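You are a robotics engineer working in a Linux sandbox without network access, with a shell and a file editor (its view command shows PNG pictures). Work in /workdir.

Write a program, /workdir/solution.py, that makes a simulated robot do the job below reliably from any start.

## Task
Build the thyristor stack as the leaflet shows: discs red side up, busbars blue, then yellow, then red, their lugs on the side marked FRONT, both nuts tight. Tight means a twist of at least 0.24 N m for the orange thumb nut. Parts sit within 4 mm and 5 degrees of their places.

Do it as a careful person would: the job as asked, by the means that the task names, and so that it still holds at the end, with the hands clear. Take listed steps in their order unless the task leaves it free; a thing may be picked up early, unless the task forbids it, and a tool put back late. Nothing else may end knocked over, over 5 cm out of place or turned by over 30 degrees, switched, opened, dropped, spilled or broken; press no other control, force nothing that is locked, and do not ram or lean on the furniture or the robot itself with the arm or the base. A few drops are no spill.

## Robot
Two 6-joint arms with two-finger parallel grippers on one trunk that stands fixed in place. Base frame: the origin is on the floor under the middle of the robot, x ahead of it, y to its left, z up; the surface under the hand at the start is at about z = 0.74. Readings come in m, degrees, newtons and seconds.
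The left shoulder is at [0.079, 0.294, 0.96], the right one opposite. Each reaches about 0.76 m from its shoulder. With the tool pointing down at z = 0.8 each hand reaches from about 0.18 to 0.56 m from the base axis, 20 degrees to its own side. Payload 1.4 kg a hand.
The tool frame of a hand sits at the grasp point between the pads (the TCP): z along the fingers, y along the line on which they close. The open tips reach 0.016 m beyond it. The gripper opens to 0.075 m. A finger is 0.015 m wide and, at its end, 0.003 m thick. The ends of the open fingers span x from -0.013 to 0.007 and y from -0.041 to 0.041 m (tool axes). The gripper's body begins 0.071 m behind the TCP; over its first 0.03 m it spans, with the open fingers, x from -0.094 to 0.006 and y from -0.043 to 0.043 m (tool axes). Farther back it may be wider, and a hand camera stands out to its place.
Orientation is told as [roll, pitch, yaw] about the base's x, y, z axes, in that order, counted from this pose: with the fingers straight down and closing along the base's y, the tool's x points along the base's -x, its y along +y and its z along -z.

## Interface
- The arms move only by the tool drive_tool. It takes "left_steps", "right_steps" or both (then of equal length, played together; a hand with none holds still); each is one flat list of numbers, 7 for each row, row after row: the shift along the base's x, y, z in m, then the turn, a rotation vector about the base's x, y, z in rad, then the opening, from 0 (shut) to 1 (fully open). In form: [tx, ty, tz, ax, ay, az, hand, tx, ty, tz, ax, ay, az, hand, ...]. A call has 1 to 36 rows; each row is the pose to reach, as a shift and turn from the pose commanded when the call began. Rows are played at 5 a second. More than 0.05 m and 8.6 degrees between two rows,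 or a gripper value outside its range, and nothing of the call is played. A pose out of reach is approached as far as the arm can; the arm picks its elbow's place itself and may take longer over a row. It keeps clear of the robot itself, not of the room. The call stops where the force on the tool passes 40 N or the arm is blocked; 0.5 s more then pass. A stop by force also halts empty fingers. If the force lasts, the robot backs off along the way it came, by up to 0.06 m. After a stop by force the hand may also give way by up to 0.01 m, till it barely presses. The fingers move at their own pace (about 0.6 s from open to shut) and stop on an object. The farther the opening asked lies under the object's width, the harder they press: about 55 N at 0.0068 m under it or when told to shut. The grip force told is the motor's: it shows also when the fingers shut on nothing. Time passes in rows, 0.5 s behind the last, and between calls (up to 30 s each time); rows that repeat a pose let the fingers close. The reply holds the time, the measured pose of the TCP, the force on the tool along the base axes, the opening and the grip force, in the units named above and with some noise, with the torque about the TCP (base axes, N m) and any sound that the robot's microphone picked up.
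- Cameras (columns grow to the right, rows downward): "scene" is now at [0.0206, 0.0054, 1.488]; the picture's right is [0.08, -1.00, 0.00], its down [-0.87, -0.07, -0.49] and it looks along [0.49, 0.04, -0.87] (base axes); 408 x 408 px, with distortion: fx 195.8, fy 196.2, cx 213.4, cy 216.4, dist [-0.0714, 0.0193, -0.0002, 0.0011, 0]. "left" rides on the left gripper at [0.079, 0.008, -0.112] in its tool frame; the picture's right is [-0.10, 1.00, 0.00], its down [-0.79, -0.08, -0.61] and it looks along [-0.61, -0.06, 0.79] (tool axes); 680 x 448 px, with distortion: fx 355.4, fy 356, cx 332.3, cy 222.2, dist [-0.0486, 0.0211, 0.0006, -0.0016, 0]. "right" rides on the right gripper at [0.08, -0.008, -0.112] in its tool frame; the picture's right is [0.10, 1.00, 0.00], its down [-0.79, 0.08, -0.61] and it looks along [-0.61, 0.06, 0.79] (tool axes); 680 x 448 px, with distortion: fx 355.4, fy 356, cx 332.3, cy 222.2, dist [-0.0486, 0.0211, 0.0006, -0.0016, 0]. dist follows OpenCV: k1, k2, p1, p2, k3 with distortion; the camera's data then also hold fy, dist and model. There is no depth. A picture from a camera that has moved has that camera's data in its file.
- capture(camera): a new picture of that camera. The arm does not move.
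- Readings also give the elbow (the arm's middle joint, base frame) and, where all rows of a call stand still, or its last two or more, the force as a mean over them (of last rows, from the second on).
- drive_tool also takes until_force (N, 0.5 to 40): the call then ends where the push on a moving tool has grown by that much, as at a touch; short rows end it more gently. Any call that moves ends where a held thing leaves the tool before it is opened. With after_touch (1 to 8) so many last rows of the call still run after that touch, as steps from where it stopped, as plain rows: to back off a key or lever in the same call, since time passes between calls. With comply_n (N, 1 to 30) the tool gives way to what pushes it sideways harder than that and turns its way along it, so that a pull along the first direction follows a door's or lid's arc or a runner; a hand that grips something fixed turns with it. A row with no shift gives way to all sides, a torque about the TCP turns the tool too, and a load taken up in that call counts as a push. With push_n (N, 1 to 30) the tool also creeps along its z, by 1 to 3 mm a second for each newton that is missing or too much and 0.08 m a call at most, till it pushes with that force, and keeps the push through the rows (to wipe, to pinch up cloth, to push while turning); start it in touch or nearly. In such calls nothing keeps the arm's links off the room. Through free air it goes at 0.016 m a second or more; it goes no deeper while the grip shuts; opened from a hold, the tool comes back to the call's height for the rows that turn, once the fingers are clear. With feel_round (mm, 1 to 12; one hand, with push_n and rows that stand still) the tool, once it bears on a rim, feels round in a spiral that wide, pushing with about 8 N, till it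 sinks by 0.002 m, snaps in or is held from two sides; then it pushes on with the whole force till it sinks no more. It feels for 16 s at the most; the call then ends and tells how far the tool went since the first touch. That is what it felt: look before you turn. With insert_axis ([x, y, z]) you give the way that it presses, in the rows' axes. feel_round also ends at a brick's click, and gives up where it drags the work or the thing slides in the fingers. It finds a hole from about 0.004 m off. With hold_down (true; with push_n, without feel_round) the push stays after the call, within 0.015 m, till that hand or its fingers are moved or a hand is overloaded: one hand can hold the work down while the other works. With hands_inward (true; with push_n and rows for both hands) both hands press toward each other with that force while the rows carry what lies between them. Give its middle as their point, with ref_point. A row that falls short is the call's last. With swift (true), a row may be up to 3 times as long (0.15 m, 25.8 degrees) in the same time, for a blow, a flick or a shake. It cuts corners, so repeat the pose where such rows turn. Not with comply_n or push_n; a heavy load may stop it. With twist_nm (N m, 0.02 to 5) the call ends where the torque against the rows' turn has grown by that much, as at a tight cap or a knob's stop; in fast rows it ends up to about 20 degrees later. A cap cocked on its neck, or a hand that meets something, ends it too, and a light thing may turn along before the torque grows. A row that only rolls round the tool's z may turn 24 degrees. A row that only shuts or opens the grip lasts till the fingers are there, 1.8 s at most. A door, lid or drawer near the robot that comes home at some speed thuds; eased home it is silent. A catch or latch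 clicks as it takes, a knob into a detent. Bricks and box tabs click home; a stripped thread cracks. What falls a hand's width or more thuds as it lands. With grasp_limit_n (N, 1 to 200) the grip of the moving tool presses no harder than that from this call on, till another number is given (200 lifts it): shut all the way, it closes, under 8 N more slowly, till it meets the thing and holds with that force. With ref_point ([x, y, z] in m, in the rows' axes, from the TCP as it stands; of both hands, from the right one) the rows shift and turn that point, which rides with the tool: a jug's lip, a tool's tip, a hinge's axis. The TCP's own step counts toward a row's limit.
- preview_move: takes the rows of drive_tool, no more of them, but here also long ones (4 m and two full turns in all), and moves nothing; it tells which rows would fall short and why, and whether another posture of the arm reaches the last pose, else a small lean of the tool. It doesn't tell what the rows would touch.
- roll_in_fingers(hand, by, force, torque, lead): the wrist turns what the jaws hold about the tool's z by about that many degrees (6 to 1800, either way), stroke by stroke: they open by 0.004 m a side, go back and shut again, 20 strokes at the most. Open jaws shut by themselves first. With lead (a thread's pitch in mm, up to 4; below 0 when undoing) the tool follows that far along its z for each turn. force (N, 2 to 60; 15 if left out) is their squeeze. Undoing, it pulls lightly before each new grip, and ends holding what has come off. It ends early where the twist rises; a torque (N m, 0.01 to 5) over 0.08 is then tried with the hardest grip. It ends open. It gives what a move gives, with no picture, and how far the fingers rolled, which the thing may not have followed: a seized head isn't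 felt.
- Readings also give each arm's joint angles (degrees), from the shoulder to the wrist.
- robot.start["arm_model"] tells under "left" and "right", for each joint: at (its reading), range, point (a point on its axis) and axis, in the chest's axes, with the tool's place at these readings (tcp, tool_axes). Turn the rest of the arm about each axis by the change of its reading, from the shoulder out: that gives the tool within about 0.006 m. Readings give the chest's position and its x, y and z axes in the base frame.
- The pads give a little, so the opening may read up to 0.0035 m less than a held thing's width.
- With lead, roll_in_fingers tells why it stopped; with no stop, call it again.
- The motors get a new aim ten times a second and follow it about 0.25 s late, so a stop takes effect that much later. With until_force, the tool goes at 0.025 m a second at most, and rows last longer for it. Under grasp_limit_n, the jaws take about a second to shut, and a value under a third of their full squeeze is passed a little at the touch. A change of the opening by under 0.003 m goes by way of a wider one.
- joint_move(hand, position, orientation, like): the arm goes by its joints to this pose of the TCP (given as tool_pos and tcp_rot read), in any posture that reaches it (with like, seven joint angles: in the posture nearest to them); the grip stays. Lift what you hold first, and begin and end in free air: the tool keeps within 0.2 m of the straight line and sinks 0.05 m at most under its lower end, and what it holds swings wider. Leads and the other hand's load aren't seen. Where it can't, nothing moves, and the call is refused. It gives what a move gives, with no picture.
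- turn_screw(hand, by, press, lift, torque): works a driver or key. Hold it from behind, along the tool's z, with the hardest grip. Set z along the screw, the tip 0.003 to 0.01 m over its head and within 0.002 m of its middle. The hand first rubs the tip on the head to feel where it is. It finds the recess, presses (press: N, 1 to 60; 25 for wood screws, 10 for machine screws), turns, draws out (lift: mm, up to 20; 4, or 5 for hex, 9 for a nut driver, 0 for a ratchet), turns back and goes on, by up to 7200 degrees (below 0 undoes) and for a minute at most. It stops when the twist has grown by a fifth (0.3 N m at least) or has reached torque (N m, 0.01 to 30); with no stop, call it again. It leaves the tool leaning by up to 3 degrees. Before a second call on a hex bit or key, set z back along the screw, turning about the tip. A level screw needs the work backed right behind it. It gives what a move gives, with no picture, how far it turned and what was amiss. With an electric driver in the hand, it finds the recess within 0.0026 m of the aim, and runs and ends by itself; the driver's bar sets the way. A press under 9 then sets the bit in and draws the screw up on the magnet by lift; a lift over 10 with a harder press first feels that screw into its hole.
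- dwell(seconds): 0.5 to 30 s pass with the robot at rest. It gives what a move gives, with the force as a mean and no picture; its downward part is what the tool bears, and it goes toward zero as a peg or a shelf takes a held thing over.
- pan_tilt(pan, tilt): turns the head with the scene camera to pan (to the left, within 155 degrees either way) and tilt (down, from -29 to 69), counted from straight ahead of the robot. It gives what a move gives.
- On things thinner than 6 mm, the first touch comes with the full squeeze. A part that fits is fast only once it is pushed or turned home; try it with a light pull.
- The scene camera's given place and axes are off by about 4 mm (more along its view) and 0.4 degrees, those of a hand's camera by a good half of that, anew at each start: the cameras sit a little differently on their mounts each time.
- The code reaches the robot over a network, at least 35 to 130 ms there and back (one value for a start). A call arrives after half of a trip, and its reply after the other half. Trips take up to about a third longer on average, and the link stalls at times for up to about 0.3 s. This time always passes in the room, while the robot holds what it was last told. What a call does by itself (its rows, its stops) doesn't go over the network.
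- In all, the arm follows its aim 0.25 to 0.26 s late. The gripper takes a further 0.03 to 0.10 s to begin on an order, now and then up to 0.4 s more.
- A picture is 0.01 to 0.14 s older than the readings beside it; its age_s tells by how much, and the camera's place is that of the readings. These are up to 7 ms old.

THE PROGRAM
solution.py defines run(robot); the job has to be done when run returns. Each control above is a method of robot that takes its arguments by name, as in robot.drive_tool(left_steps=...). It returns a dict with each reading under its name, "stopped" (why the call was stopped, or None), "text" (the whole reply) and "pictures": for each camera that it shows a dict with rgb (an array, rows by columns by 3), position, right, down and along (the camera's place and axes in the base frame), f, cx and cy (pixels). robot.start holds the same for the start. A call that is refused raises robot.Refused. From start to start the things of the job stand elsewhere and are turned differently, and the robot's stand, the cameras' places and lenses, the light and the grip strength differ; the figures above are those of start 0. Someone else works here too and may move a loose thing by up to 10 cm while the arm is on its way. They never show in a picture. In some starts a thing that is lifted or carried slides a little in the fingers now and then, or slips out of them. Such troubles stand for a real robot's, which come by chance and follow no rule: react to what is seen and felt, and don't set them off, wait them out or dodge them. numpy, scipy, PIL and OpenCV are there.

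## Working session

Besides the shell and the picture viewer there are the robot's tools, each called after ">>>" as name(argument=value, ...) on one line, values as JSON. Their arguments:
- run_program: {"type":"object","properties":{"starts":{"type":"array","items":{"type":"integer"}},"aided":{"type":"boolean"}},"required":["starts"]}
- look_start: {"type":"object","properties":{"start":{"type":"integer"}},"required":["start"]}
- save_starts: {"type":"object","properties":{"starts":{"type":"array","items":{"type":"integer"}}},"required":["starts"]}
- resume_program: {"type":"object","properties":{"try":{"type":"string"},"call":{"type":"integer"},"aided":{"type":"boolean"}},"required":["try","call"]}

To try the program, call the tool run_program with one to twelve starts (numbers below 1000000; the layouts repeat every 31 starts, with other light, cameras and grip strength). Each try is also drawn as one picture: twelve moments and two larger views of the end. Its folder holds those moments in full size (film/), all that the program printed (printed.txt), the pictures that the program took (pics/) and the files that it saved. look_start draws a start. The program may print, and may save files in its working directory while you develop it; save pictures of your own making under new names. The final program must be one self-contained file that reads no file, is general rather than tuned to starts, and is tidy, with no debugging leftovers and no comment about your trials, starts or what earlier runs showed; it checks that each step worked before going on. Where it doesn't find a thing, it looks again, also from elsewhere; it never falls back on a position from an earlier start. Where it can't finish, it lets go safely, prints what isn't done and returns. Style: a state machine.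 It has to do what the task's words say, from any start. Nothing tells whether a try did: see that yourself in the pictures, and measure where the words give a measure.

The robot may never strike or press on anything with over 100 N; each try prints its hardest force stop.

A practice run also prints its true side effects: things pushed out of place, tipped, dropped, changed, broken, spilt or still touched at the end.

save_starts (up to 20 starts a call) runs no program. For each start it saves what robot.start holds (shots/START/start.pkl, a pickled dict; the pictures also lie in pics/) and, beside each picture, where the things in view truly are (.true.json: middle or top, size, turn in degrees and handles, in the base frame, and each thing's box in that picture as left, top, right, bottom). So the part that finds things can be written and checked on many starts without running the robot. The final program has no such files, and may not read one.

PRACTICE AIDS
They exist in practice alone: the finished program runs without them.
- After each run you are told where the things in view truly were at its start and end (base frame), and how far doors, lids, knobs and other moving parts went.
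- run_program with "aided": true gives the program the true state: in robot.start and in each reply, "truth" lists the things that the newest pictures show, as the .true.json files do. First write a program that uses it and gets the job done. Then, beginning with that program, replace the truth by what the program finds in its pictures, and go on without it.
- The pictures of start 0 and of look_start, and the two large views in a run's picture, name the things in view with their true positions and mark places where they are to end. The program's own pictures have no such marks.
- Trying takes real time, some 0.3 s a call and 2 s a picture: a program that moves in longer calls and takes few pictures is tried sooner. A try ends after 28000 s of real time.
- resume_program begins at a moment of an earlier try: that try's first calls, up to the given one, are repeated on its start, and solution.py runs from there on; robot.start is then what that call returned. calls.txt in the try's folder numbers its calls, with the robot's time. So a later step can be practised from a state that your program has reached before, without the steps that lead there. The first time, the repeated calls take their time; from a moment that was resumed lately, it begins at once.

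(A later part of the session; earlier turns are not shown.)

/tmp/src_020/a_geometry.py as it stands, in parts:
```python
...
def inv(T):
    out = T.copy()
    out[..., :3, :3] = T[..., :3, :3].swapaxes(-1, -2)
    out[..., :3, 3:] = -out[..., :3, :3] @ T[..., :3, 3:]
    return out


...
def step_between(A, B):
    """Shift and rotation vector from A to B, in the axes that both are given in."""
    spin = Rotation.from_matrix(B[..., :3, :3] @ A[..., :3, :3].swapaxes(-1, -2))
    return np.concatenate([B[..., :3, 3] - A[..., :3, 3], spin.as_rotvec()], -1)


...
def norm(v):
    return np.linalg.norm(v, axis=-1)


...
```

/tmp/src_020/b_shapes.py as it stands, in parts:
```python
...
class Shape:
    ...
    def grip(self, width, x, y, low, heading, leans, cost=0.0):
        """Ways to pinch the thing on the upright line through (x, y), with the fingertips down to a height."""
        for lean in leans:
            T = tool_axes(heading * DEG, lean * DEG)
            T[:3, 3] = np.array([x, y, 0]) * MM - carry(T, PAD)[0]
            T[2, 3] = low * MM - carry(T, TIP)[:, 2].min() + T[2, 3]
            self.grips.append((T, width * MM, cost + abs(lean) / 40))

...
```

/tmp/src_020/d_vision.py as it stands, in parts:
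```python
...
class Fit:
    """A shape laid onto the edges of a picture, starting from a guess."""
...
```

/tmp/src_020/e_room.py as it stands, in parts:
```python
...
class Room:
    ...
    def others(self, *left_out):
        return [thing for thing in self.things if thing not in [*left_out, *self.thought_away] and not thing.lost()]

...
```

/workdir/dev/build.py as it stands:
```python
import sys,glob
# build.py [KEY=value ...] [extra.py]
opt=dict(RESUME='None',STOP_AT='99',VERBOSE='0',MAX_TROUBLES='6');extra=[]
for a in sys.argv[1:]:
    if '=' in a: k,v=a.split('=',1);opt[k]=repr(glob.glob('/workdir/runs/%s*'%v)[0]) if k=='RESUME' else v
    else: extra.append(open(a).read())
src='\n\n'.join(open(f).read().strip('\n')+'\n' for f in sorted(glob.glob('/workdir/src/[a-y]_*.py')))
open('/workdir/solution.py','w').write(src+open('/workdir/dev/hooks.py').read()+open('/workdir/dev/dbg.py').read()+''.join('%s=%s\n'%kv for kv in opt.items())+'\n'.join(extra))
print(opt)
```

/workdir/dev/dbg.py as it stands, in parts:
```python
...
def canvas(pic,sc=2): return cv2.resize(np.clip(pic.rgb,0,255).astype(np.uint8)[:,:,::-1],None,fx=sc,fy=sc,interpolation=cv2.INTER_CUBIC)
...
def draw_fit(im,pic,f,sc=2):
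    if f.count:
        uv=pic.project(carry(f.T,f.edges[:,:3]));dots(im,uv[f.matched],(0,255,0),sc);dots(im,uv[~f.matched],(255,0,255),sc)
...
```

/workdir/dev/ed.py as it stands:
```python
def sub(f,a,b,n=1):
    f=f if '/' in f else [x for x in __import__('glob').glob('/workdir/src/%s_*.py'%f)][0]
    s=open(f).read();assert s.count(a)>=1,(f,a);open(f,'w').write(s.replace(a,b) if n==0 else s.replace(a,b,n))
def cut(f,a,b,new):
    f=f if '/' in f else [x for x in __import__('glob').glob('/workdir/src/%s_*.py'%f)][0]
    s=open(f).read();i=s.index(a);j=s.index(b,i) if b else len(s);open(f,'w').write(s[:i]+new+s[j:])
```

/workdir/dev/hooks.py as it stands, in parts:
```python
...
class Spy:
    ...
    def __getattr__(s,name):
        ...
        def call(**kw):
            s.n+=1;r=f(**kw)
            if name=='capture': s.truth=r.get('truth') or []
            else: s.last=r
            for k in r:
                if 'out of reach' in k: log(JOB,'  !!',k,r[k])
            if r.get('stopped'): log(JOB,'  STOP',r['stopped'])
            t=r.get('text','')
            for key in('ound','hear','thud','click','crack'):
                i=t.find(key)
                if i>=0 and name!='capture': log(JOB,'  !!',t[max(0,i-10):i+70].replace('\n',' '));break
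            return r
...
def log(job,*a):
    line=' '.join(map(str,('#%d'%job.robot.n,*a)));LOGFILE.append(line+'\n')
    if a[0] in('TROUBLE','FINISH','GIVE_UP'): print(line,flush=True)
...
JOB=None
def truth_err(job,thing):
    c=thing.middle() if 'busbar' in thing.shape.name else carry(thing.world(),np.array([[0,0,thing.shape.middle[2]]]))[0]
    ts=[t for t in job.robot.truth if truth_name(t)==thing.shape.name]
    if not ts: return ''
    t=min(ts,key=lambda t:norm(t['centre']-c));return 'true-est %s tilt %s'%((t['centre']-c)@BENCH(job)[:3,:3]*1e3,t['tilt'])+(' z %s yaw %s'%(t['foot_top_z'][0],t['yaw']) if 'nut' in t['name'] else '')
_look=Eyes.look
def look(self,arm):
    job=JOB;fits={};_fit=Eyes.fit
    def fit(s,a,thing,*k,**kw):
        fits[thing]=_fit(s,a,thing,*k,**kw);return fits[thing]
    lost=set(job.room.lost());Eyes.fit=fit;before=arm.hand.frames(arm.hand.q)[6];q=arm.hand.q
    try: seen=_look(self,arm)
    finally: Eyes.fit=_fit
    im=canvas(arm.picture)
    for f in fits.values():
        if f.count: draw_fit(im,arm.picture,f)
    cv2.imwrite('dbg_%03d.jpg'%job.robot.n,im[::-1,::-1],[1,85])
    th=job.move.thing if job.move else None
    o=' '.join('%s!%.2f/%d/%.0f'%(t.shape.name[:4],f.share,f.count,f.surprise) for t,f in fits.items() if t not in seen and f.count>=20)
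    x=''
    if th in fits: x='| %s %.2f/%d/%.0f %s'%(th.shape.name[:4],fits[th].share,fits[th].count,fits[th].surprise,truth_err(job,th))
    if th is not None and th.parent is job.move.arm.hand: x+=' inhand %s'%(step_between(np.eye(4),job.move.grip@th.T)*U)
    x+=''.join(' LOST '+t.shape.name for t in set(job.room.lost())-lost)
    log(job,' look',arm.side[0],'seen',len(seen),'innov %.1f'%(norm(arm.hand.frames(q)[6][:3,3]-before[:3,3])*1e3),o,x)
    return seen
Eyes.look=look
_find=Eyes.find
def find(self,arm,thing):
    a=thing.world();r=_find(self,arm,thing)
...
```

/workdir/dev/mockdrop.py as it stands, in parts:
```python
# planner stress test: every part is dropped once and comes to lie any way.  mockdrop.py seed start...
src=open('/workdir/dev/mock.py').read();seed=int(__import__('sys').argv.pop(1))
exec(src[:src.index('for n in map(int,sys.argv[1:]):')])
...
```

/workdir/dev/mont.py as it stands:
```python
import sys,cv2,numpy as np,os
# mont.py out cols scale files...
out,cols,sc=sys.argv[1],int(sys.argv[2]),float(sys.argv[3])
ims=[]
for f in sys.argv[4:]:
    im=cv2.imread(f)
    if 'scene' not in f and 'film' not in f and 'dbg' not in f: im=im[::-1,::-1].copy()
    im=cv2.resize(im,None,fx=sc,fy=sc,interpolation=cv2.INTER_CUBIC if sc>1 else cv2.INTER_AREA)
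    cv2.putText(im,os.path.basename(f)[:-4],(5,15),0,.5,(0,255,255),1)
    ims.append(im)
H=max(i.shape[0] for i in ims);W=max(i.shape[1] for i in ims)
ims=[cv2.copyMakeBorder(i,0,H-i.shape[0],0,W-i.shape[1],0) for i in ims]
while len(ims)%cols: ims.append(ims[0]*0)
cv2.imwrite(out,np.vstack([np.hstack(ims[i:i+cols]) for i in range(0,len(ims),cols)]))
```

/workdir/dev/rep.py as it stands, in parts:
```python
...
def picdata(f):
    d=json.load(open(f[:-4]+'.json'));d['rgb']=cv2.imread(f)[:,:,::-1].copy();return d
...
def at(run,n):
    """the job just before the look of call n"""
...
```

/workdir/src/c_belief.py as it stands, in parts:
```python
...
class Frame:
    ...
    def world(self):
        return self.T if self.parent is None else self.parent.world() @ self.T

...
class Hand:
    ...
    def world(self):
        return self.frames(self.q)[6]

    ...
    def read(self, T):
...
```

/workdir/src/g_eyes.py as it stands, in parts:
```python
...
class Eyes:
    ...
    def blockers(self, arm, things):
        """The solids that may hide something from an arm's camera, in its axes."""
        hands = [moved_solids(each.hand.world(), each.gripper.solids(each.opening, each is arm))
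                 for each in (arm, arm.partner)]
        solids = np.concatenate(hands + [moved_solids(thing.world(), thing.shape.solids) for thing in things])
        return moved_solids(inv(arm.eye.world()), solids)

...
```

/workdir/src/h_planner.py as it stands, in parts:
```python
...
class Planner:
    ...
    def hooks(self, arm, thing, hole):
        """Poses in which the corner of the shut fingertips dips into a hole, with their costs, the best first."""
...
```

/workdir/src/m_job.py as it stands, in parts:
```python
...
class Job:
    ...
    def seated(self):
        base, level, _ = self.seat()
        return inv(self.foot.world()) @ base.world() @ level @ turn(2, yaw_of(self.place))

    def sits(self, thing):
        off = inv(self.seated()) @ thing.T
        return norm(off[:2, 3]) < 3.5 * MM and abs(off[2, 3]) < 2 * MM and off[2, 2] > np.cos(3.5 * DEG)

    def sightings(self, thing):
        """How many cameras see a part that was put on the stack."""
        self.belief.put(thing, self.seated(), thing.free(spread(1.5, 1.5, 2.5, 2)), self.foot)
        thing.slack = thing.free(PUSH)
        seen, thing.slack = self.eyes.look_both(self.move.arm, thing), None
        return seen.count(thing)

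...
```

```bash
cd /workdir; sed -n 330,660p src/m_job.py; cat src/z_run.py
```

```text
        self.hold(move)
        self.raise_clear(arm)
        self.eyes.look(arm)
        return self.bring if move.final else self.set_aside

    def set_aside(self):
        """Put the held thing down on the bench, to be taken with another grip. If tilted, it falls flat by itself."""
        move = self.move
        arm, thing = move.arm, move.thing
        tool, lowest = move.goal @ move.grip, carry(move.goal, thing.shape.corners)[:, 2].min()
        droop = max(lowest - carry(tool @ thing.T, thing.shape.corners)[:, 2].min(), 0)
        self.make_way(arm, [tool, shift(z=0.1) @ tool])
        self.travel(arm, shift(z=HOVER + droop) @ tool)
        arm.settle(shift(z=12 * MM + droop) @ tool, 3 * MM, tries=2)
        arm.follow([shift(z=-2 * MM) @ tool], 0.15)
        self.let_go(arm, move.goal, spread(3, 0.3, 0.3, 3))
        if move.hold is None:
            self.room.lose(thing)
        self.eyes.look(arm)
        self.detours += 1
        return self.choose

    def bring(self):
        """Carry the held part over its seat, with the other hand's camera watching."""
        move, (base, place, lift) = self.move, self.seat()
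        arm, thing = move.arm, move.thing
        self.place = inv(base.world()) @ move.goal
        self.place[:2, 3] = place[:2, 3]
        if thing.shape.symmetry:
            self.place = place @ turn(2, np.pi * round(yaw_of(self.place) / np.pi))
        places = shift(z=np.array([lift, 0, lift / 2, lift + 0.04])) @ base.world() @ self.place
        points = np.vstack([*carry(places[[0, 0, 1]], thing.shape.clumps[::3, 0]),
                            carry(places[0], HOLES - 0.02 * EZ)])
        work = places @ inv(thing.T)
        self.make_way(arm, arm.hand.frames(np.linspace(arm.aim, arm.hand.joints(work[3])[0], 5))[:, 6])
        self.travel(arm, shift(z=APPROACH) @ work[0])
        work = np.concatenate([work, [self.planner.way_out(arm, work[1], arm.opening)]])
        if thing.shape.name == NUT:
            turns = self.planner.stroke(arm, thing, places[1], move.grip)[0]
            work = np.concatenate([work, places[1] @ turns @ move.grip])
        self.watch(arm, points, work)
        return self.thread if thing.shape.name == NUT else self.lower

    def over_seat(self, height):
        return shift(z=height) @ self.seat()[0].world() @ self.place

    def marks(self):
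        return HOLES if self.move.thing.shape.symmetry else HOLES * 0.3

    def short_of(self, height):
        """How far the held part hangs above a height over its seat."""
        return (carry(self.move.thing.world(), self.marks()) - carry(self.over_seat(height), self.marks()))[:, 2].max()

    def line_up(self):
        lift, arm, thing = self.seat()[2], self.move.arm, self.move.thing
        for height, tolerance in ((lift + 5 * MM, 2 * MM), (lift, 0.8 * MM)):
            seen = self.eyes.look_both(arm, thing)
            if not set(seen) & set(self.stack) or length(thing.world(), self.over_seat(height)) > 2:
                raise Trouble('the stack is not seen under the part')
            arm.settle(self.over_seat(height) @ inv(thing.T), tolerance, carry(thing.T, self.marks()))

    def sink(self, height, allowed, pace):
        """Let the held part down to a height over its seat, working it in where it catches."""
        arm, thing = self.move.arm, self.move.thing
        arm.follow([self.over_seat(height) @ inv(thing.T)], pace)
        for radius, lag in ((2.5 * MM, allowed - 2.5 * MM), (4 * MM, allowed - 1.5 * MM)):
            if self.short_of(height) > lag:
                self.wiggle(arm, self.over_seat(height), radius)
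        if self.short_of(height) > allowed:
            self.eyes.look_both(arm, thing)
            if self.short_of(height) > allowed:
                self.misfits += height < 0
                raise Trouble(f'the {thing.shape.name} does not go down')

    def lower(self):
        """Line the part up with its seat, let it down, and let go."""
        lift = self.seat()[2]
        self.line_up()
        for height, pace in ((lift - 12 * MM, 0.12), (lift - 45 * MM, 0.2)):
            if height > 5 * MM:
                self.sink(height, 6 * MM, pace)
        self.sink(-2.5 * MM, (7 if self.move.thing.shape.symmetry else 6) * MM, 0.2 if lift > 20 * MM else 0.12)
        self.let_go(self.move.arm, self.seated(), spread(1.5, 1.5, 2, 2), self.foot)
        self.belief.loosen(self.foot, spread(0.5, 0, 0, 0.5))
        return self.check

    def seated(self):
        base, level, _ = self.seat()
        return inv(self.foot.world()) @ base.world() @ level @ turn(2, yaw_of(self.place))

    def sits(self, thing):
        off = inv(self.seated()) @ thing.T
        return norm(off[:2, 3]) < 3.5 * MM and abs(off[2, 3]) < 2 * MM and off[2, 2] > np.cos(3.5 * DEG)

    def sightings(self, thing):
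        """How many cameras see a part that was put on the stack."""
        self.belief.put(thing, self.seated(), thing.free(spread(1.5, 1.5, 2.5, 2)), self.foot)
        thing.slack = thing.free(PUSH)
        seen, thing.slack = self.eyes.look_both(self.move.arm, thing), None
        return seen.count(thing)

    def check(self):
        """Both cameras must see that the part sits; in doubt, they look again from nearer. If not, it is taken up."""
        arm, thing = self.move.arm, self.move.thing
        if self.sightings(thing) == 2 and self.sits(thing):
            return self.done_with(thing)
        points = carry(thing.world(), thing.shape.spots[:, :3] + thing.shape.spots[:, 3:6] * MM)
        self.inspect(arm, points, facing=2 * EZ - self.foot.T[:3, 1])
        self.watch(arm, points, arm.aimed()[None])
        if not self.sightings(thing):
            matches = np.concatenate([np.equal(*self.eyes.colours(viewer, thing)) for viewer in self.arms])
            if matches.sum() < 0.4 * len(matches):
                self.room.lose(thing)
                raise Trouble(f'the {thing.shape.name} is not on the stack')
        if not self.sits(thing):
            self.misfits += 1
            raise Trouble(f'the {thing.shape.name} does not sit in its place')
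        return self.done_with(thing)

    def review(self):
        """Where a part will not fit, the round one under it may be out of its ring: uncover that and check it again."""
        upper = [thing for thing in self.room.others(*self.stack) if thing.parent is self.foot]
        clearing = upper and self.planner.put_away(upper[0], carry(self.foot.T, self.foot.shape.corners))
        if clearing and self.detours < MOST_DETOURS:
            self.move = clearing
            return self.fetch
        self.misfits, self.move = 0, self.move._replace(thing=self.stack.pop())
        self.place = np.eye(4)
        return self.check

    def done_with(self, thing):
        self.stack.append(thing)
        self.misfits = self.strokes = 0
        if len(self.stack) > self.record:
            self.record, self.detours, self.failures, self.planner.whim = len(self.stack), 0, 0, 0
        return self.choose

    # ------------------------------------------------------------ states: the nuts

    def thread(self):
        """Slip the held nut over the end of its rod, and give it a first turn."""
        (foot, place, _), arm, nut = self.seat(), self.move.arm, self.move.thing
        self.line_up()
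        self.sink(-LEAD_IN - 2 * MM, 6.5 * MM, 0.1)
        arm.exert(-0.7 * EZ)
        start = self.over_seat(-LEAD_IN)
        turns = self.planner.stroke(arm, nut, start, self.move.grip)[0]
        arm.play(arm.hand.joints(start @ turns @ inv(nut.T))[0], grasp_limit_n=LIGHT_GRIP)
        self.let_go(arm, shift(z=-LEAD_IN) @ place, spread(0.3, 1, 0.3, 0), foot)
        if nut not in self.eyes.look(arm) + self.eyes.look(arm.partner):
            self.inspect(arm, carry(nut.world(), nut.shape.clumps[:, 0]))
            if nut not in self.eyes.look(arm) and np.equal(*self.eyes.colours(arm, nut)).sum() < 3:
                self.room.lose(nut)
                raise Trouble('the nut is not on its rod')
        self.to_turn.append(nut)
        return self.done_with(nut)

    def rod_place(self, nut):
        return self.foot.world() @ shift(np.sign(nut.T[0, 3]) * ROD_X, 0, nut.T[2, 3])

    def on_nut(self, turns):
        return self.rod_place(self.move.thing) @ turns @ self.move.grip

    def bar(self):
        return self.stack[LEAFLET.index('clamp bar') + 1]

    def over_bar(self, nut):
        """How far a nut stands over the clamp bar, were that level."""
        return nut.T[2, 3] - self.bar().T[2, 3] - self.bar().shape.height

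    def reach_nut(self):
        """Put the open fingers round a nut on its rod, with the other hand's camera watching."""
        nut = self.to_turn[0]
        holds = self.planner.wrenches(nut, self.rod_place(nut))
        if not holds:
            raise Trouble('no hand can turn the nut')
        arm, (grip, width, cost) = holds[0].arm, nut.shape.grips[holds[0].grip]
        self.move = Move(cost, nut, arm, grip, width, nut.world(), True, holds[0])
        self.turns = self.planner.stroke(arm, nut, self.rod_place(nut), grip)[0]
        work = self.on_nut(self.turns[::-1])
        points = np.vstack([carry(thing.world(), thing.shape.clumps[:, 0]) for thing in (nut, nut, self.bar())])
        self.watch(arm, points, np.concatenate([work[[-1]], work, [arm.aimed(), shift(z=0.05) @ work[-1]]]))
        self.travel(arm, shift(z=HOVER) @ work[-1], opened(width, TO_TAKE))
        nut.slack, self.strokes = nut.free(spread(0.5, 3, 2, 0)), 0
        self.eyes.look(arm.partner)
        self.eyes.look(arm)
        arm.follow([self.on_nut(self.turns[0])], 0.2)
        arm.load_point = PAD
        return self.run_down if self.over_bar(nut) > NEAR_BAR or len(self.stack) <= len(LEAFLET) else self.tighten

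    def twist(self, turns, grip, torque, press=0.0):
        """Take hold of the nut, turn it, let go and go back. Tells how far it turned if it came to a stop."""
        arm, nut, opening = self.move.arm, self.move.thing, opened(self.move.width, 11 * MM)
        self.strokes += 1
        if self.strokes > MOST_STROKES:
            raise Trouble('the nut does not come tight')
        arm.settle(self.on_nut(turns[0]), 2 * MM, tries=2)
        arm.fingers(0.0, grasp_limit_n=grip)
        if not -5 * MM < arm.opening - self.move.width < 2.5 * MM:
            raise Trouble('the fingers missed the nut')
        start = arm.hand.world()
        stop = arm.play(arm.hand.joints(self.on_nut(turns[1:]))[0], force=-press * EZ, twist_nm=torque)
        turned = -step_between(start, arm.hand.world())[5]
        nut.T[2, 3] -= min(PITCH * turned / (2 * np.pi), self.over_bar(nut) + NEAR_BAR)
        self.belief.loosen(self.foot, spread(0.2, 0, 0, 0.2))
        if press:
            arm.exert(0 * EZ)
        arm.fingers(opening, grasp_limit_n=FULL_GRIP)
        back = self.turns[0] @ turn(2, np.linspace(-turned, 0, int(abs(turned) / NOTCH) + 2))
        arm.play(arm.hand.joints(self.on_nut(back))[0])
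        return turned if stop else None

    def run_down(self):
        """Quick strokes with a light grip. The first nut must stop short of the clamp bar, or it would tip it."""
        nut, alone = self.move.thing, len(self.stack) <= len(LEAFLET)
        for _ in range(3):
            if alone and self.over_bar(nut) < NEAR_BAR:
                return self.leave_nut
            press = 1.0 if nut.T[2, 3] > ROD_TOP - LEAD_IN - MM else 0.0
            if self.twist(self.turns, LIGHT_GRIP, SNUG, press) is not None:
                return self.leave_nut if alone else self.tighten
        self.eyes.look(self.move.arm.partner)
        return self.tighten if self.over_bar(nut) < -NEAR_BAR / 2 and not alone else self.run_down

    def tighten(self):
        """Turn slowly with a firm grip up to the torque; a second go must find the nut tight already."""
        slowly = self.turns[0] @ turn(2, -np.arange(37) * 0.8 * DEG)
        for _ in range(3):
            turned = self.twist(slowly, FIRM_GRIP, TIGHT)
            if turned is None:
                break
            if turned < 6 * DEG:
                return self.leave_nut
        return self.run_down

    def leave_nut(self):
        """Draw back, and see that the nut is down. If it had to be tightened, the other one is tried again."""
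        arm, nut = self.move.arm, self.move.thing
        arm.follow([self.planner.way_out(arm, arm.aimed(), arm.opening)], 0.3)
        self.belief.loosen(nut, spread(0, 1, 0, 0))
        self.eyes.look(arm)
        self.eyes.look(arm.partner)
        nut.slack = None
        if self.over_bar(nut) > 3 * NEAR_BAR:
            raise Trouble('the nut is not down on the clamp bar')
        self.to_turn = [other for other in self.stack[-2:]
                        if other.shape is nut.shape and other is not nut and self.strokes > 1]
        return self.choose

    # ------------------------------------------------------------ states: troubles and the end

    def react(self, trouble):
        print(f'Trouble: {trouble}.')
        self.failures += 1
        self.planner.whim = min(self.failures, 3)
        return self.recover if self.failures <= MOST_FAILURES else self.give_up

    def recover(self):
        """Back out of a step that went wrong. A part in the hand gets another go, or is put down to be taken anew."""
        if not len(self.room.patches):
            return self.survey
        for arm in self.arms:
            if arm.dropped():
                return self.after_drop
            if length(arm.aimed(), arm.hand.world()) > 0.6:
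                arm.follow([arm.hand.world()], 0.5)
            if arm.held:
                self.raise_clear(arm)
                self.eyes.look(arm)
                if self.failures > 1:
                    self.travel(arm.partner, arm.partner.home, 0.0)
                swung = length(inv(arm.held.T), self.move.grip) > 2
                if self.move.final and self.failures % 3 and not swung and not self.foot.lost():
                    return self.bring
                self.move = self.planner.put_back(self.move) or self.move
                return self.bring if self.move.final else self.set_aside
        for arm in self.arms:
            self.withdraw(arm)
        for thing in self.room.things:
            thing.slack = None
        for arm in sorted(self.arms, key=lambda arm: length(arm.aimed(), arm.home)):
            self.travel(arm, arm.home, 0.0)
        if self.room.lost():
            self.room.search_anew()
        return self.choose

    def after_drop(self):
        """A part has slipped out. Over its seat it may have fallen into place; otherwise it must be sought."""
        arm, thing = self.move.arm, self.move.thing
        over_seat = self.move.final and norm((thing.world() - self.move.goal)[:2, 3]) < 12 * MM
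        if over_seat and thing.shape.name != NUT:
            self.release(arm, self.seated(), spread(3, 2, 4, 3), self.foot)
            self.withdraw(arm)
            return self.check
        self.release(arm, thing.world(), np.zeros(6))
        self.room.lose(thing)
        self.withdraw(arm)
        return self.choose

    def give_up(self):
        """Put down what is held, draw back, and tell what is left undone."""
        for arm in [arm for arm in self.arms if arm.home is not None]:
            with suppress(Trouble):
                if arm.held and not arm.dropped():
                    self.raise_clear(arm)
                    self.move = self.planner.put_back(self.move) or self.move._replace(final=True)
                    if not self.move.final:
                        self.set_aside()
            with suppress(Trouble):
                if arm.held and not arm.dropped():
                    poses = shift(z=-np.arange(60) * 5 * MM) @ arm.aimed()
                    arm.follow([poses[np.argmin(self.planner.gaps(arm, poses) > 2 * MM)]], 0.2)
            with suppress(Trouble):
                arm.held = None
                self.withdraw(arm)
                self.travel(arm, arm.home)
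        missing = LEAFLET[max(len(self.stack) - 1, 0):]
        print(f'Not done. Not on the stack: {", ".join(missing) or "nothing"}. '
              f'Nuts not tight: {missing.count(NUT) + len(self.to_turn)}.')

    def finish(self):
        for arm in self.arms:
            self.travel(arm, arm.home)
        print('The stack is built, and both nuts are tight.')
def run(robot):
    job = Job(robot)
    state = job.survey
    while state:
        try:
            state = state()
        except Trouble as trouble:
            state = job.react(trouble)
```

```bash
cd /workdir; cat dev/dbg.py; cat > /tmp/e.py <<'EOF'
exec(open('/workdir/dev/ed.py').read())
H='/workdir/dev/hooks.py';M='/workdir/dev/mock.py'
sub(H,"def look(self,arm):","def look(self,arm,spared=None):")
sub(H,"try: seen=_look(self,arm)","try: seen=_look(self,arm,spared)")
sub(H,"_find=Eyes.find\n",'''_look_both=Eyes.look_both
def look_both(self,arm,thing):
    job=JOB;fits=[];_fit=Eyes.fit
    def fit(s,a,t,*k,**kw):
        f=_fit(s,a,t,*k,**kw)
        if t is thing: fits.append((a,f))
        return f
    Eyes.fit=fit;before=thing.world()
    try: seen=_look_both(self,arm,thing)
    finally: Eyes.fit=_fit
    ims=[]
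    for a in (arm.partner,arm):
        im=canvas(a.picture);f=Fit(a.picture,thing.shape,inv(a.eye.world())@thing.world(),np.eye(6)*1e-10,self.blockers(a,self.room.others(thing)),spans=(2,))
        if f.count: draw_fit(im,a.picture,f)
        ims.append(im[::-1,::-1])
    cv2.imwrite('both_%03d.jpg'%job.robot.n,np.hstack(ims),[1,85])
    x=' inhand %s'%(step_between(np.eye(4),job.move.grip@thing.T)*U) if thing.parent is arm.hand else ' seat %s'%(step_between(np.eye(4),inv(job.seated())@thing.T)*U)
    log(job,' both',thing.shape.name[:4],'n',seen.count(thing),' '.join('%s%.2f/%d/%.0f'%(a.side[0],f.share,f.count,f.surprise) for a,f in fits),'moved %.1f'%(norm((thing.world()-before)[:3,3])*1e3),truth_err(job,thing),x)
    return seen
Eyes.look_both=look_both
_find=Eyes.find
''')
sub(H,"    if name=='capture': s.truth=r.get('truth') or []","    if name=='capture': s.truth=r.get('truth') or s.truth")
sub(M,"def look(self,arm):","def look(self,arm,spared=None):")
sub(M,"Eyes.look=look\n","Eyes.look=look\nEyes.look_both=lambda s,arm,thing:[t for t in s.look(arm)+s.look(arm.partner) if t is not thing]+[thing]*2\n")
EOF
python3 /tmp/e.py; python3 dev/build.py; mkdir -p /tmp/mk; cd /tmp/mk; (OMP_NUM_THREADS=1 timeout 500 python3 /workdir/dev/mock.py 0 6 9 18 3 > a.txt 2>&1 &  OMP_NUM_THREADS=1 timeout 500 python3 /workdir/dev/mock.py 20 8 1 7 21 > b.txt 2>&1; wait); cat a.txt b.txt
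```

```text
np.set_printoptions(precision=2,suppress=True,linewidth=200)
U=np.array([1e3]*3+[1/DEG]*3)
def truth_pose(t):
    T=turn(2,t['yaw']*DEG);T[:3,3]=np.array(t['centre'])-T[:3,:3]@[0,-.0178 if 'tipped' in t['name'] else 0,0];T[2,3]=t['foot_top_z'][0];return T
def truth_name(t):
    n=t['name']
    return n.replace('-tipped','') if 'tipped' in n else {'stack foot':'foot','brown insulator':'insulator','disc thyristor':'disc','orange thumb nut':'thumb nut'}.get(n,n)
def canvas(pic,sc=2): return cv2.resize(np.clip(pic.rgb,0,255).astype(np.uint8)[:,:,::-1],None,fx=sc,fy=sc,interpolation=cv2.INTER_CUBIC)
def dots(im,uv,col,sc=2,r=13):
    for u in uv:
        if abs(u).max()<5000: cv2.circle(im,tuple(np.int32(((u+.5)*sc-.5)*16)),r,col,-1,16,4)
def draw_fit(im,pic,f,sc=2):
    if f.count:
        uv=pic.project(carry(f.T,f.edges[:,:3]));dots(im,uv[f.matched],(0,255,0),sc);dots(im,uv[~f.matched],(255,0,255),sc)
def merged_truth(n):
    out=[]
    for f in sorted(glob.glob(f'/workdir/shots/{n}/pics/*.true.json')):
        for t in json.load(open(f))['things']:
            if not any(u['name']==t['name'] and np.linalg.norm(np.subtract(t['centre'],u['centre']))<.01 for u in out): out.append(t)
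    return out
def all_shapes():
    return {s.name:s for s in[foot_shape(),rest_shape(),block_shape(),insulator_shape(),disc_shape(),bar_shape(),nut_shape(),busbar_shape('blue',-22),busbar_shape('yellow',0),busbar_shape('red',22)]}
def truth_pose(t):
    T=turn(2,t['yaw']*DEG);c=np.array(t['centre']);bus='tipped' in t['name']
    if t['tilt'] and bus:
        # the direction of the tilt is not told: take the one that best gives the told heights
        s=SHAPES[truth_name(t)];a=np.arange(72)*5*DEG;R=turn(2,a)@turn(0,t['tilt']*DEG)@turn(2,-a)@T
        R[:,:3,3]=c-R[:,:3,:3]@s.middle;z=carry(R,s.corners)[:,:,2];zb=carry(R,box_corners(s.corners.min(0),s.corners.max(0)))[:,:,2]
        return R[(abs(z.min(1)-t['foot_top_z'][0])+abs(z.max(1)-t['foot_top_z'][1])).argmin()]
    T[:3,3]=c-T[:3,:3]@[0,-.0178 if bus else 0,0];T[2,3]=t['foot_top_z'][0];return T
{'RESUME': 'None', 'STOP_AT': '99', 'VERBOSE': '0', 'MAX_TROUBLES': '6'}
start 0
The stack is built, and both nuts are tight.
  calls 626 rows 3232 stack 13 search 7 haul 2 set_aside 5 28s
start 6
The stack is built, and both nuts are tight.
  calls 600 rows 3102 stack 13 search 5 haul 1 set_aside 4 34s
start 9
The stack is built, and both nuts are tight.
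  calls 595 rows 3089 stack 13 search 5 haul 1 set_aside 4 34s
start 18
The stack is built, and both nuts are tight.
  calls 604 rows 3187 stack 13 search 8 haul 1 set_aside 4 37s
start 3
The stack is built, and both nuts are tight.
  calls 634 rows 3198 stack 13 search 5 haul 2 set_aside 6 41s
start 20
The stack is built, and both nuts are tight.
  calls 550 rows 2863 stack 13 search 5 haul 1 set_aside 1 23s
start 8
The stack is built, and both nuts are tight.
  calls 565 rows 2954 stack 13 search 5 haul 2 set_aside 1 23s
start 1
The stack is built, and both nuts are tight.
  calls 661 rows 3291 stack 13 search 8 haul 1 set_aside 8 49s
start 7
The stack is built, and both nuts are tight.
  calls 567 rows 2986 stack 13 search 5 haul 1 set_aside 2 24s
start 21
The stack is built, and both nuts are tight.
  calls 628 rows 3201 stack 13 search 9 haul 2 set_aside 5 42s
```

```bash
cd /workdir; grep -n "#1[3-6][0-9] " runs/020_start6/log.txt | cut -c1-260 | head -50; cat /tmp/q1.py
```

```text
86:#130  look l seen 10 innov 0.1  | cool 0.93/97/1 true-est [-7.46 -3.4  -0.07] tilt 0
87:#130 CHOOSE 352s 
88:#130 FETCH 355s disc left cost 5.7 lean 69 at [0. 0. 8.] w50 from [  21. -188.]/42 to STACK tilt 1 z 60
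89:#133  look l seen 8 innov 1.8 blue!0.38/58/1 | disc 0.70/46/1 true-est [-3.58 -3.97 -0.27] tilt 0
90:#138  look l seen 10 innov 1.3  | disc 0.64/36/1 true-est [-4.87 -6.36 -0.11] tilt 1 inhand [ 0.13 -0.17 -1.93 -0.08  0.94 -0.1 ]
91:#138 BRING 379s 
92:#141 LOWER 391s 
93:#142  look r seen 9 innov 0.8  | disc 0.83/47/10 true-est [-7.53 -6.02  0.33] tilt 1 inhand [-2.03 -0.65 -1.84  0.03 -0.11 -0.14]
94:#143  look l seen 7 innov 0.6 insu!0.57/23/4 | disc 0.65/37/2 true-est [-7.71 -7.61  0.13] tilt 1 inhand [-1.41 -0.43 -2.16 -0.09 -0.03 -0.08]
95:#146  look r seen 9 innov 0.1  | disc 0.83/47/1 true-est [-7.62 -5.76 -0.43] tilt 1 inhand [-1.93 -0.57 -2.08 -0.09 -0.18 -0.1 ]
96:#147  look l seen 9 innov 0.3  | disc 0.80/41/4 true-est [ -7.93 -12.73   8.33] tilt 1 inhand [  5.66   0.59 -11.08   0.4   -4.73  -0.12]
97:#153  wiggle 2.5 [-0.68 -0.28  0.66 -0.01  0.21  0.19] -> [ 0.22 -0.38  2.22  0.14  0.03  0.27]
98:#156 CHECK 420s 
99:#157  look l seen 8 innov 1.4 insu!0.34/35/1 | disc 0.71/56/2 true-est [ -8.47 -18.41   3.27] tilt 0
100:#158  look r seen 8 innov 0.4 disc!0.26/61/1 | disc 0.26/61/1 true-est [ -8.23 -18.65   3.26] tilt 0
101:#158 CHOOSE 424s 
102:#158 FETCH 424s yellow busbar right cost 1.5 lean 0 at [ -0. -48.   6.] w18 from [174. -25.]/-1 to STACK tilt 0 z 79
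103:#162  look r seen 3 innov 1.4  | yell 0.81/53/18 true-est [-8.6  -3.03 -1.63] tilt 0
104:#164  look r seen 3 innov 0.4  | yell 0.91/56/5 true-est [-8.36 -3.   -1.64] tilt 0
105:#169  look r seen 3 innov 1.1  | yell 0.92/49/3 true-est [-8.02 -2.91 -1.33] tilt 1 inhand [-0.84  0.59  0.9   1.07 -0.28  1.25]
106:#169 BRING 445s 
exec(open('/workdir/solution.py').read())
SHAPES=all_shapes()
class R0:
    n=0;truth=[]
for run,ck,ns in (('020_start9','ck_374_lower',(371,372,373,374)),('020_start9','ck_453_lower',(450,451,452,453)),('020_start9','ck_486_lower',(484,485,486)),('020_start18','ck_387_lower',(385,386,387))):
    job,_=load(R0(),f'/workdir/runs/{run}/{ck}.pkl');JOB=job;arm=job.move.arm;th=job.move.thing
    P=pickle.load(open(f'/workdir/runs/{run}/plays.pkl','rb'));B=inv(job.foot.world())
    print(run,ck)
    for p in P:
        if p['n'] in ns and p['side']==arm.side:
            print(p['n'],p['rows'],'aim',(B@arm.hand.frames(p['aim'])[6]@th.T)[:3,3]*1e3,'at',(B@arm.hand.frames(p['q'])[6]@th.T)[:3,3]*1e3,'trim',p['trim']/DEG,'dq',(p['q']-p['aim'])/DEG)
    goal=arm.aimed();e=job.planner.way_out(arm,goal,arm.opening)
    print(' gaps',job.planner.gaps(arm,between(e,goal,10))*1e3)
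```

```bash
cd /workdir; cat > /tmp/q2.py <<'EOF'
exec(open('/workdir/dev/rep.py').read())
os.makedirs('/tmp/q2',exist_ok=True);os.chdir('/tmp/q2')
def log(job,*a): print('#%d'%job.robot.n,*a)
def both(run,first,second,prep=None):
    job,a=at(run,min(first,second));r=job.robot
    by={('left' if 'left' in r.caps[n] else 'right'):n for n in (first,second)}
    def capture(camera):
        r.n=by[camera];return dict(pictures={camera:picdata(r.caps[r.n])})
    r.capture=capture
    for k in('misfits','record'): setattr(job,k,0)
    return job
job=both('020_start6',142,143);arm,th=job.move.arm,job.move.thing
job.eyes.look_both(arm,th)
job=both('020_start6',146,147);arm,th=job.move.arm,job.move.thing
job.eyes.look_both(arm,th)
job=both('020_start6',157,158);arm,th=job.move.arm,job.move.thing
print(job.sightings(th),job.sits(th))
EOF
OMP_NUM_THREADS=1 timeout 300 python3 /tmp/q2.py; cd /tmp/q2; ls; rm -f /workdir/m.png; python3 /workdir/dev/mont.py /workdir/m.png 1 0.5 both_*.jpg; OMP_NUM_THREADS=1 timeout 300 python3 /tmp/q1.py | grep -A0 -E "gaps|020"
```

```text
#142  look r seen 8 innov 1.0   inhand [ 0.13 -0.17 -1.94 -0.08  0.93 -0.1 ]
#143  look l seen 6 innov 1.3 insu!0.48/23/3  inhand [ 0.12 -0.17 -1.93 -0.08  0.93 -0.1 ]
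#143  both disc n 2 r0.79/47/12 l0.57/37/4 r0.94/47/0 l0.56/41/2 moved 2.9   inhand [-3.57 -0.52 -2.84 -0.2  -2.01  0.12]
#146  look r seen 8 innov 0.8   inhand [ 0.13 -0.17 -1.94 -0.08  0.93 -0.1 ]
#147  look l seen 8 innov 1.2   inhand [ 0.12 -0.17 -1.93 -0.08  0.94 -0.1 ]
#147  both disc n 2 r0.83/47/6 l0.54/37/1 r0.89/46/1 l0.50/40/1 l0.83/41/3 r0.31/52/0 moved 2.7   inhand [-1.79 -0.49 -2.15 -0.06  0.16 -0.08]
#158  look r seen 8 innov 0.3  
#157  look l seen 7 innov 1.4 insu!0.32/37/0 
#157  both disc n 2 r0.44/61/15 l0.73/55/1 r0.84/61/5 l0.64/53/1 moved 12.2   seat [-12.    -1.1    3.09  -0.5   -0.14  -0.09]
2 False
both_143.jpg
both_147.jpg
both_157.jpg
dbg_142.jpg
dbg_143.jpg
dbg_146.jpg
dbg_147.jpg
dbg_157.jpg
dbg_158.jpg
020_start9 ck_374_lower
--
 gaps [14.32 10.1   9.43 10.    8.08  6.71  9.12 10.5  12.09 10.61]
020_start9 ck_453_lower
--
 gaps [15.94 12.21 11.18 11.22  9.25  8.08  9.12 10.5  12.09 10.5 ]
020_start9 ck_486_lower
--
 gaps [19.67 17.23 15.56 13.64 12.21 10.63  9.8   9.49  9.12  8.75]
020_start18 ck_387_lower
--
 gaps [18.49 16.22 15.37 15.07 13.5  13.5  12.82 11.    8.    6.  ]
```

View /workdir/m.png

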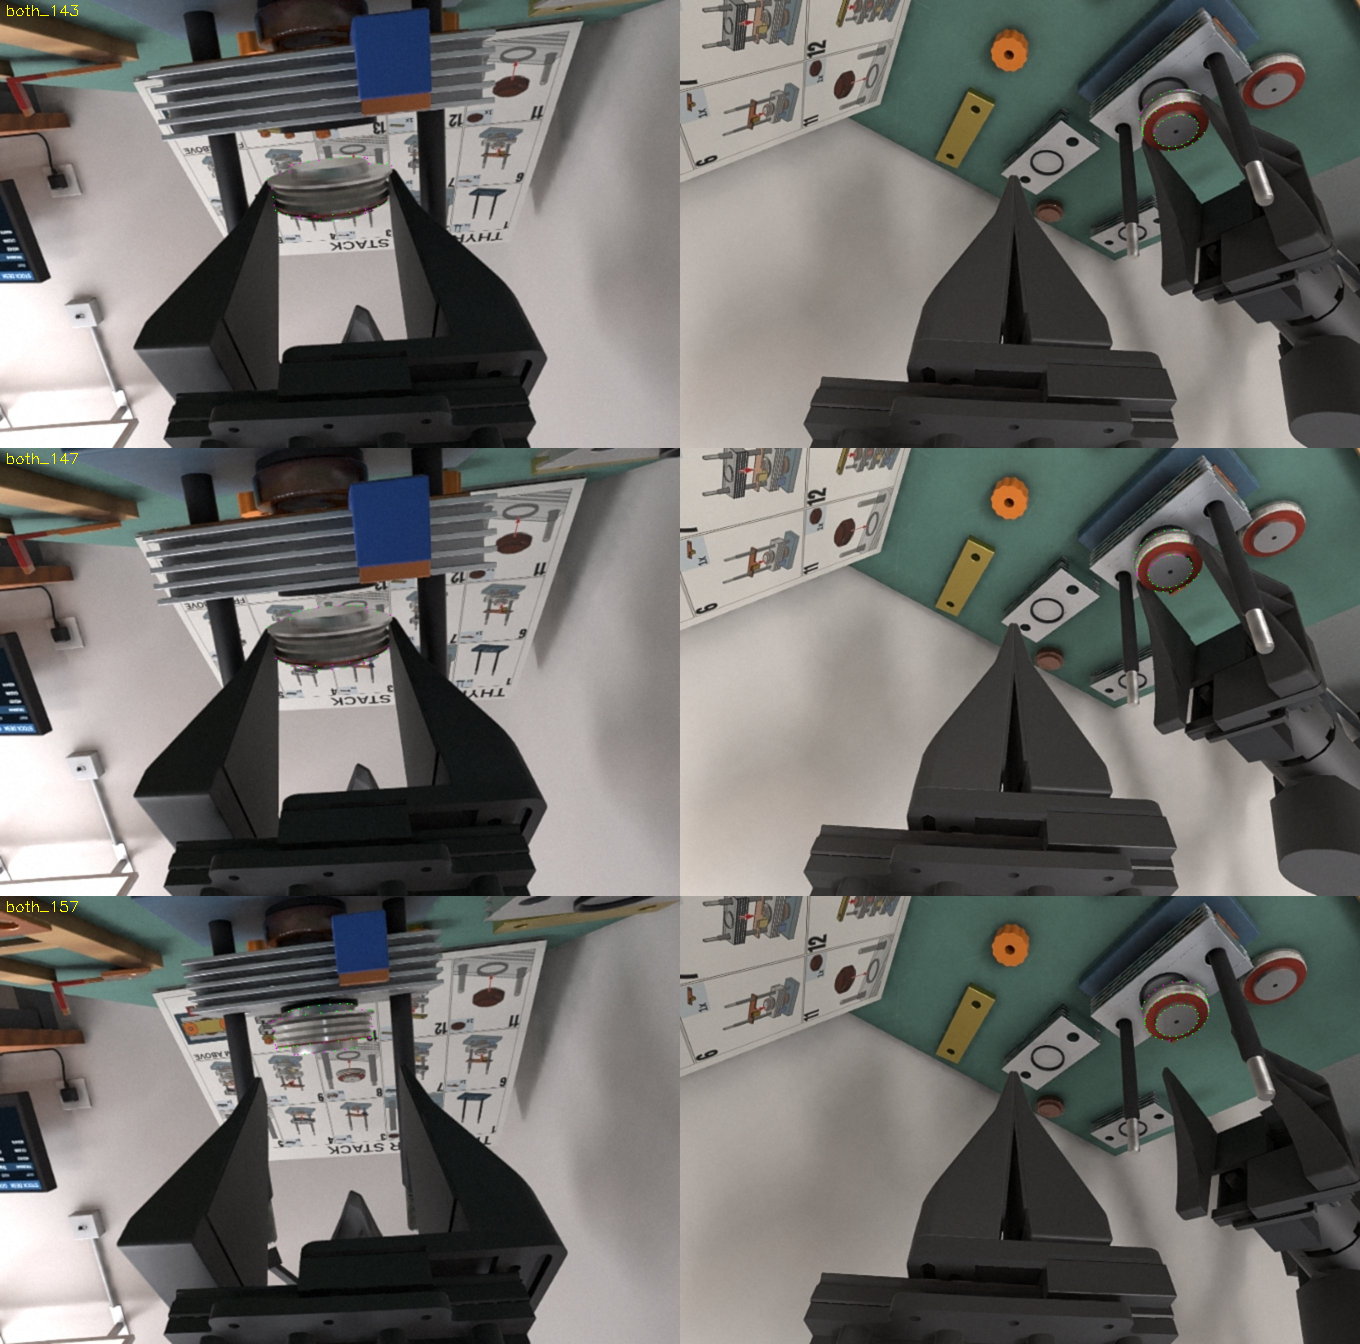

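```bash
cd /workdir; python3 dev/build.py STOP_AT=11 MAX_TROUBLES=10; rm -rf /tmp/src_021; cp -r src /tmp/src_021
```

```text
{'RESUME': 'None', 'STOP_AT': '11', 'VERBOSE': '0', 'MAX_TROUBLES': '10'}
```

>>> run_program(starts=[6,2,4,5], aided=true)

```text
start 6: the program ran to its end; ended at 727 s after 487 calls; force stops 0; side effects: none; picture: runs/021_start6/film.png
truly, at the start (base frame, m): brown insulator middle [0.59, 0.053, 0.749], turned -34.0 degrees; blue-tipped busbar middle [0.251, -0.183, 0.762], turned -135.0 degrees; cooling block middle [0.475, 0.086, 0.752], turned -137.0 degrees; disc thyristor middle [0.376, -0.137, 0.75], turned 122.0 degrees; yellow-tipped busbar middle [0.322, -0.254, 0.762], turned -135.0 degrees; cooling block middle [0.508, -0.008, 0.752], turned -133.0 degrees; disc thyristor middle [0.326, -0.047, 0.75], turned -145.0 degrees; red-tipped busbar middle [0.424, -0.348, 0.763], turned -76.0 degrees; cooling block middle [0.582, -0.057, 0.752], turned -135.0 degrees; brown insulator middle [0.25, -0.081, 0.749], turned 58.0 degrees; clamp bar middle [0.678, -0.092, 0.745], turned -127.0 degrees; orange thumb nut middle [0.604, -0.188, 0.75], turned -126.0 degrees; orange thumb nut middle [0.509, -0.243, 0.75], turned -125.0 degrees; busbar rest middle [0.334, -0.267, 0.745], turned -135.0 degrees; stack foot middle [0.474, -0.163, 0.834], turned -135.0 degrees; leaflet middle [0.705, -0.362, 0.873], turned -129.0 degrees
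truly, at the end (base frame, m): brown insulator middle [0.476, -0.162, 0.897], turned -34.0 degrees; blue-tipped busbar middle [0.461, -0.152, 0.786], turned -134.0 degrees; cooling block middle [0.475, -0.163, 0.834], turned -135.0 degrees; disc thyristor middle [0.476, -0.163, 0.809], turned -164.0 degrees; yellow-tipped busbar middle [0.461, -0.149, 0.831], turned -135.0 degrees; cooling block middle [0.475, -0.164, 0.789], turned -135.0 degrees; disc thyristor middle [0.476, -0.163, 0.854], turned -165.0 degrees; red-tipped busbar middle [0.462, -0.149, 0.875], turned -135.0 degrees; cooling block middle [0.475, -0.162, 0.879], turned -135.0 degrees; clamp bar middle [0.475, -0.162, 0.911], turned -135.0 degrees; stack foot middle [0.474, -0.163, 0.834], turned -135.0 degrees; busbar rest middle [0.334, -0.267, 0.745], turned -135.0 degrees; leaflet middle [0.705, -0.362, 0.873], turned -129.0 degrees
#165 TROUBLE the disc slipped out
Trouble: the disc slipped out.
#178 TROUBLE the disc slipped out
Trouble: the disc slipped out.
#313 TROUBLE the disc slipped out
Trouble: the disc slipped out.

start 2: the program ran to its end; ended at 638 s after 407 calls; force stops 0; side effects: none; picture: runs/021_start2/film.png
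truly, at the start (base frame, m): brown insulator middle [0.301, 0.051, 0.749], turned -159.0 degrees; blue-tipped busbar middle [0.326, -0.042, 0.762], turned -137.0 degrees; cooling block middle [0.556, 0.261, 0.752], turned -168.0 degrees; disc thyristor middle [0.445, 0.163, 0.75], turned -144.0 degrees; yellow-tipped busbar middle [0.394, -0.115, 0.762], turned -137.0 degrees; cooling block middle [0.574, 0.126, 0.752], turned -133.0 degrees; disc thyristor middle [0.392, 0.083, 0.75], turned -138.0 degrees; red-tipped busbar middle [0.462, -0.188, 0.762], turned -137.0 degrees; cooling block middle [0.667, 0.105, 0.752], turned -129.0 degrees; brown insulator middle [0.459, 0.016, 0.749], turned -146.0 degrees; clamp bar middle [0.736, 0.06, 0.745], turned -145.0 degrees; orange thumb nut middle [0.641, -0.1, 0.75], turned 24.0 degrees; orange thumb nut middle [0.574, -0.119, 0.75], turned -123.0 degrees; busbar rest middle [0.406, -0.128, 0.745], turned -137.0 degrees; stack foot middle [0.544, -0.021, 0.834], turned -135.0 degrees
truly, at the end (base frame, m): blue-tipped busbar middle [0.532, -0.009, 0.786], turned -135.0 degrees; cooling block middle [0.546, -0.021, 0.834], turned -135.0 degrees; disc thyristor middle [0.547, -0.021, 0.854], turned -110.0 degrees; yellow-tipped busbar middle [0.534, -0.008, 0.831], turned -135.0 degrees; cooling block middle [0.545, -0.02, 0.789], turned -135.0 degrees; red-tipped busbar middle [0.533, -0.008, 0.876], turned -135.0 degrees; cooling block middle [0.546, -0.021, 0.879], turned -135.0 degrees; brown insulator middle [0.546, -0.021, 0.897], turned -80.0 degrees; clamp bar middle [0.545, -0.02, 0.911], turned -135.0 degrees; orange thumb nut middle [0.641, -0.1, 0.75], turned 24.0 degrees; orange thumb nut middle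 [0.574, -0.119, 0.75], turned -123.0 degrees; stack foot middle [0.544, -0.021, 0.834], turned -135.0 degrees; busbar rest middle [0.406, -0.128, 0.745], turned -137.0 degrees; leaflet middle [0.734, -0.243, 0.873], turned -127.0 degrees

start 4: the program ran to its end; ended at 616 s after 437 calls; force stops 0; side effects: none; picture: runs/021_start4/film.png
truly, at the start (base frame, m): brown insulator middle [0.481, 0.098, 0.749], turned 50.0 degrees; blue-tipped busbar middle [0.293, -0.039, 0.762], turned -135.0 degrees; cooling block middle [0.542, 0.234, 0.752], turned -134.0 degrees; disc thyristor middle [0.451, 0.166, 0.75], turned 47.0 degrees; yellow-tipped busbar middle [0.363, -0.11, 0.762], turned -135.0 degrees; cooling block middle [0.625, 0.175, 0.752], turned -126.0 degrees; disc thyristor middle [0.364, 0.043, 0.75], turned -166.0 degrees; red-tipped busbar middle [0.451, -0.199, 0.762], turned -62.0 degrees; cooling block middle [0.67, 0.087, 0.752], turned -137.0 degrees; brown insulator middle [0.459, 0.009, 0.749], turned -123.0 degrees; clamp bar middle [0.705, 0.013, 0.745], turned 58.0 degrees; orange thumb nut middle [0.66, -0.082, 0.75], turned -129.0 degrees; orange thumb nut middle [0.583, -0.136, 0.75], turned -108.0 degrees; stack foot middle [0.544, -0.021, 0.834], turned -135.0 degrees; busbar rest middle [0.376, -0.123, 0.745], turned -135.0 degrees
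truly, at the end (base frame, m): blue-tipped busbar middle [0.533, -0.01, 0.786], turned -135.0 degrees; cooling block middle [0.546, -0.021, 0.789], turned -135.0 degrees; yellow-tipped busbar middle [0.533, -0.009, 0.831], turned -135.0 degrees; cooling block middle [0.546, -0.021, 0.834], turned -136.0 degrees; red-tipped busbar middle [0.533, -0.008, 0.875], turned -135.0 degrees; cooling block middle [0.546, -0.021, 0.879], turned -135.0 degrees; brown insulator middle [0.546, -0.02, 0.897], turned -59.0 degrees; clamp bar middle [0.545, -0.02, 0.911], turned -135.0 degrees; orange thumb nut middle [0.583, -0.136, 0.75], turned -108.0 degrees; stack foot middle [0.544, -0.021, 0.834], turned -135.0 degrees; busbar rest middle [0.376, -0.123, 0.745], turned -135.0 degrees; leaflet middle [0.779, -0.214, 0.873], turned -130.0 degrees
truly, parts that move: printer power switch slides from 0 (shut) to 10 (open) mm: 0 at the start, 0 to 0 on the way, 0 at the end
#402 TROUBLE the clamp bar is not seen
Trouble: the clamp bar is not seen.

start 5: the program ran to its end; ended at 836 s after 545 calls; force stops 0; side effects: none; picture: runs/021_start5/film.png
truly, at the start (base frame, m): brown insulator middle [0.535, 0.08, 0.749], turned -127.0 degrees; blue-tipped busbar middle [0.327, -0.052, 0.762], turned -132.0 degrees; cooling block middle [0.54, 0.236, 0.752], turned -111.0 degrees; disc thyristor middle [0.455, 0.153, 0.75], turned -125.0 degrees; yellow-tipped busbar middle [0.401, -0.119, 0.762], turned -132.0 degrees; cooling block middle [0.602, 0.164, 0.752], turned -135.0 degrees; disc thyristor middle [0.408, 0.036, 0.75], turned -119.0 degrees; red-tipped busbar middle [0.483, -0.203, 0.758], turned 124.0 degrees; cooling block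 middle [0.667, 0.119, 0.752], turned -129.0 degrees; brown insulator middle [0.271, 0.005, 0.749], turned 130.0 degrees; clamp bar middle [0.747, 0.047, 0.745], turned -118.0 degrees; orange thumb nut middle [0.638, -0.056, 0.75], turned 142.0 degrees; orange thumb nut middle [0.565, -0.139, 0.75], turned 101.0 degrees; stack foot middle [0.544, -0.021, 0.834], turned -135.0 degrees; busbar rest middle [0.414, -0.131, 0.745], turned -132.0 degrees
truly, at the end (base frame, m): brown insulator middle [0.546, -0.021, 0.897], turned -115.0 degrees; blue-tipped busbar middle [0.533, -0.009, 0.786], turned -135.0 degrees; cooling block middle [0.546, -0.02, 0.834], turned -136.0 degrees; disc thyristor middle [0.545, -0.02, 0.809], turned -81.0 degrees; yellow-tipped busbar middle [0.531, -0.008, 0.83], turned -134.0 degrees; cooling block middle [0.545, -0.02, 0.789], turned -135.0 degrees; disc thyristor middle [0.546, -0.02, 0.854], turned -83.0 degrees; red-tipped busbar middle [0.533, -0.009, 0.875], turned -135.0 degrees; cooling block middle [0.546, -0.021, 0.879], turned -135.0 degrees; clamp bar middle [0.545, -0.022, 0.911], turned 45.0 degrees; orange thumb nut middle [0.638, -0.056, 0.75], turned 142.0 degrees; orange thumb nut middle [0.565, -0.139, 0.75], turned 101.0 degrees; stack foot middle [0.544, -0.021, 0.834], turned -135.0 degrees; busbar rest middle [0.414, -0.131, 0.745], turned -132.0 degrees; leaflet middle [0.753, -0.232, 0.873], turned -143.0 degrees
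truly, parts that move: printer power switch slides from 0 (shut) to 10 (open) mm: 0 at the start, 0 to 0 on the way, 0 at the end
#101 TROUBLE the cooling block is not seen
Trouble: the cooling block is not seen.
#224 TROUBLE the cooling block is not seen
Trouble: the cooling block is not seen.
#442 TROUBLE the left arm does not reach that far
Trouble: the left arm does not reach that far.
#457 TROUBLE the left arm does not reach that far
Trouble: the left arm does not reach that far.
```

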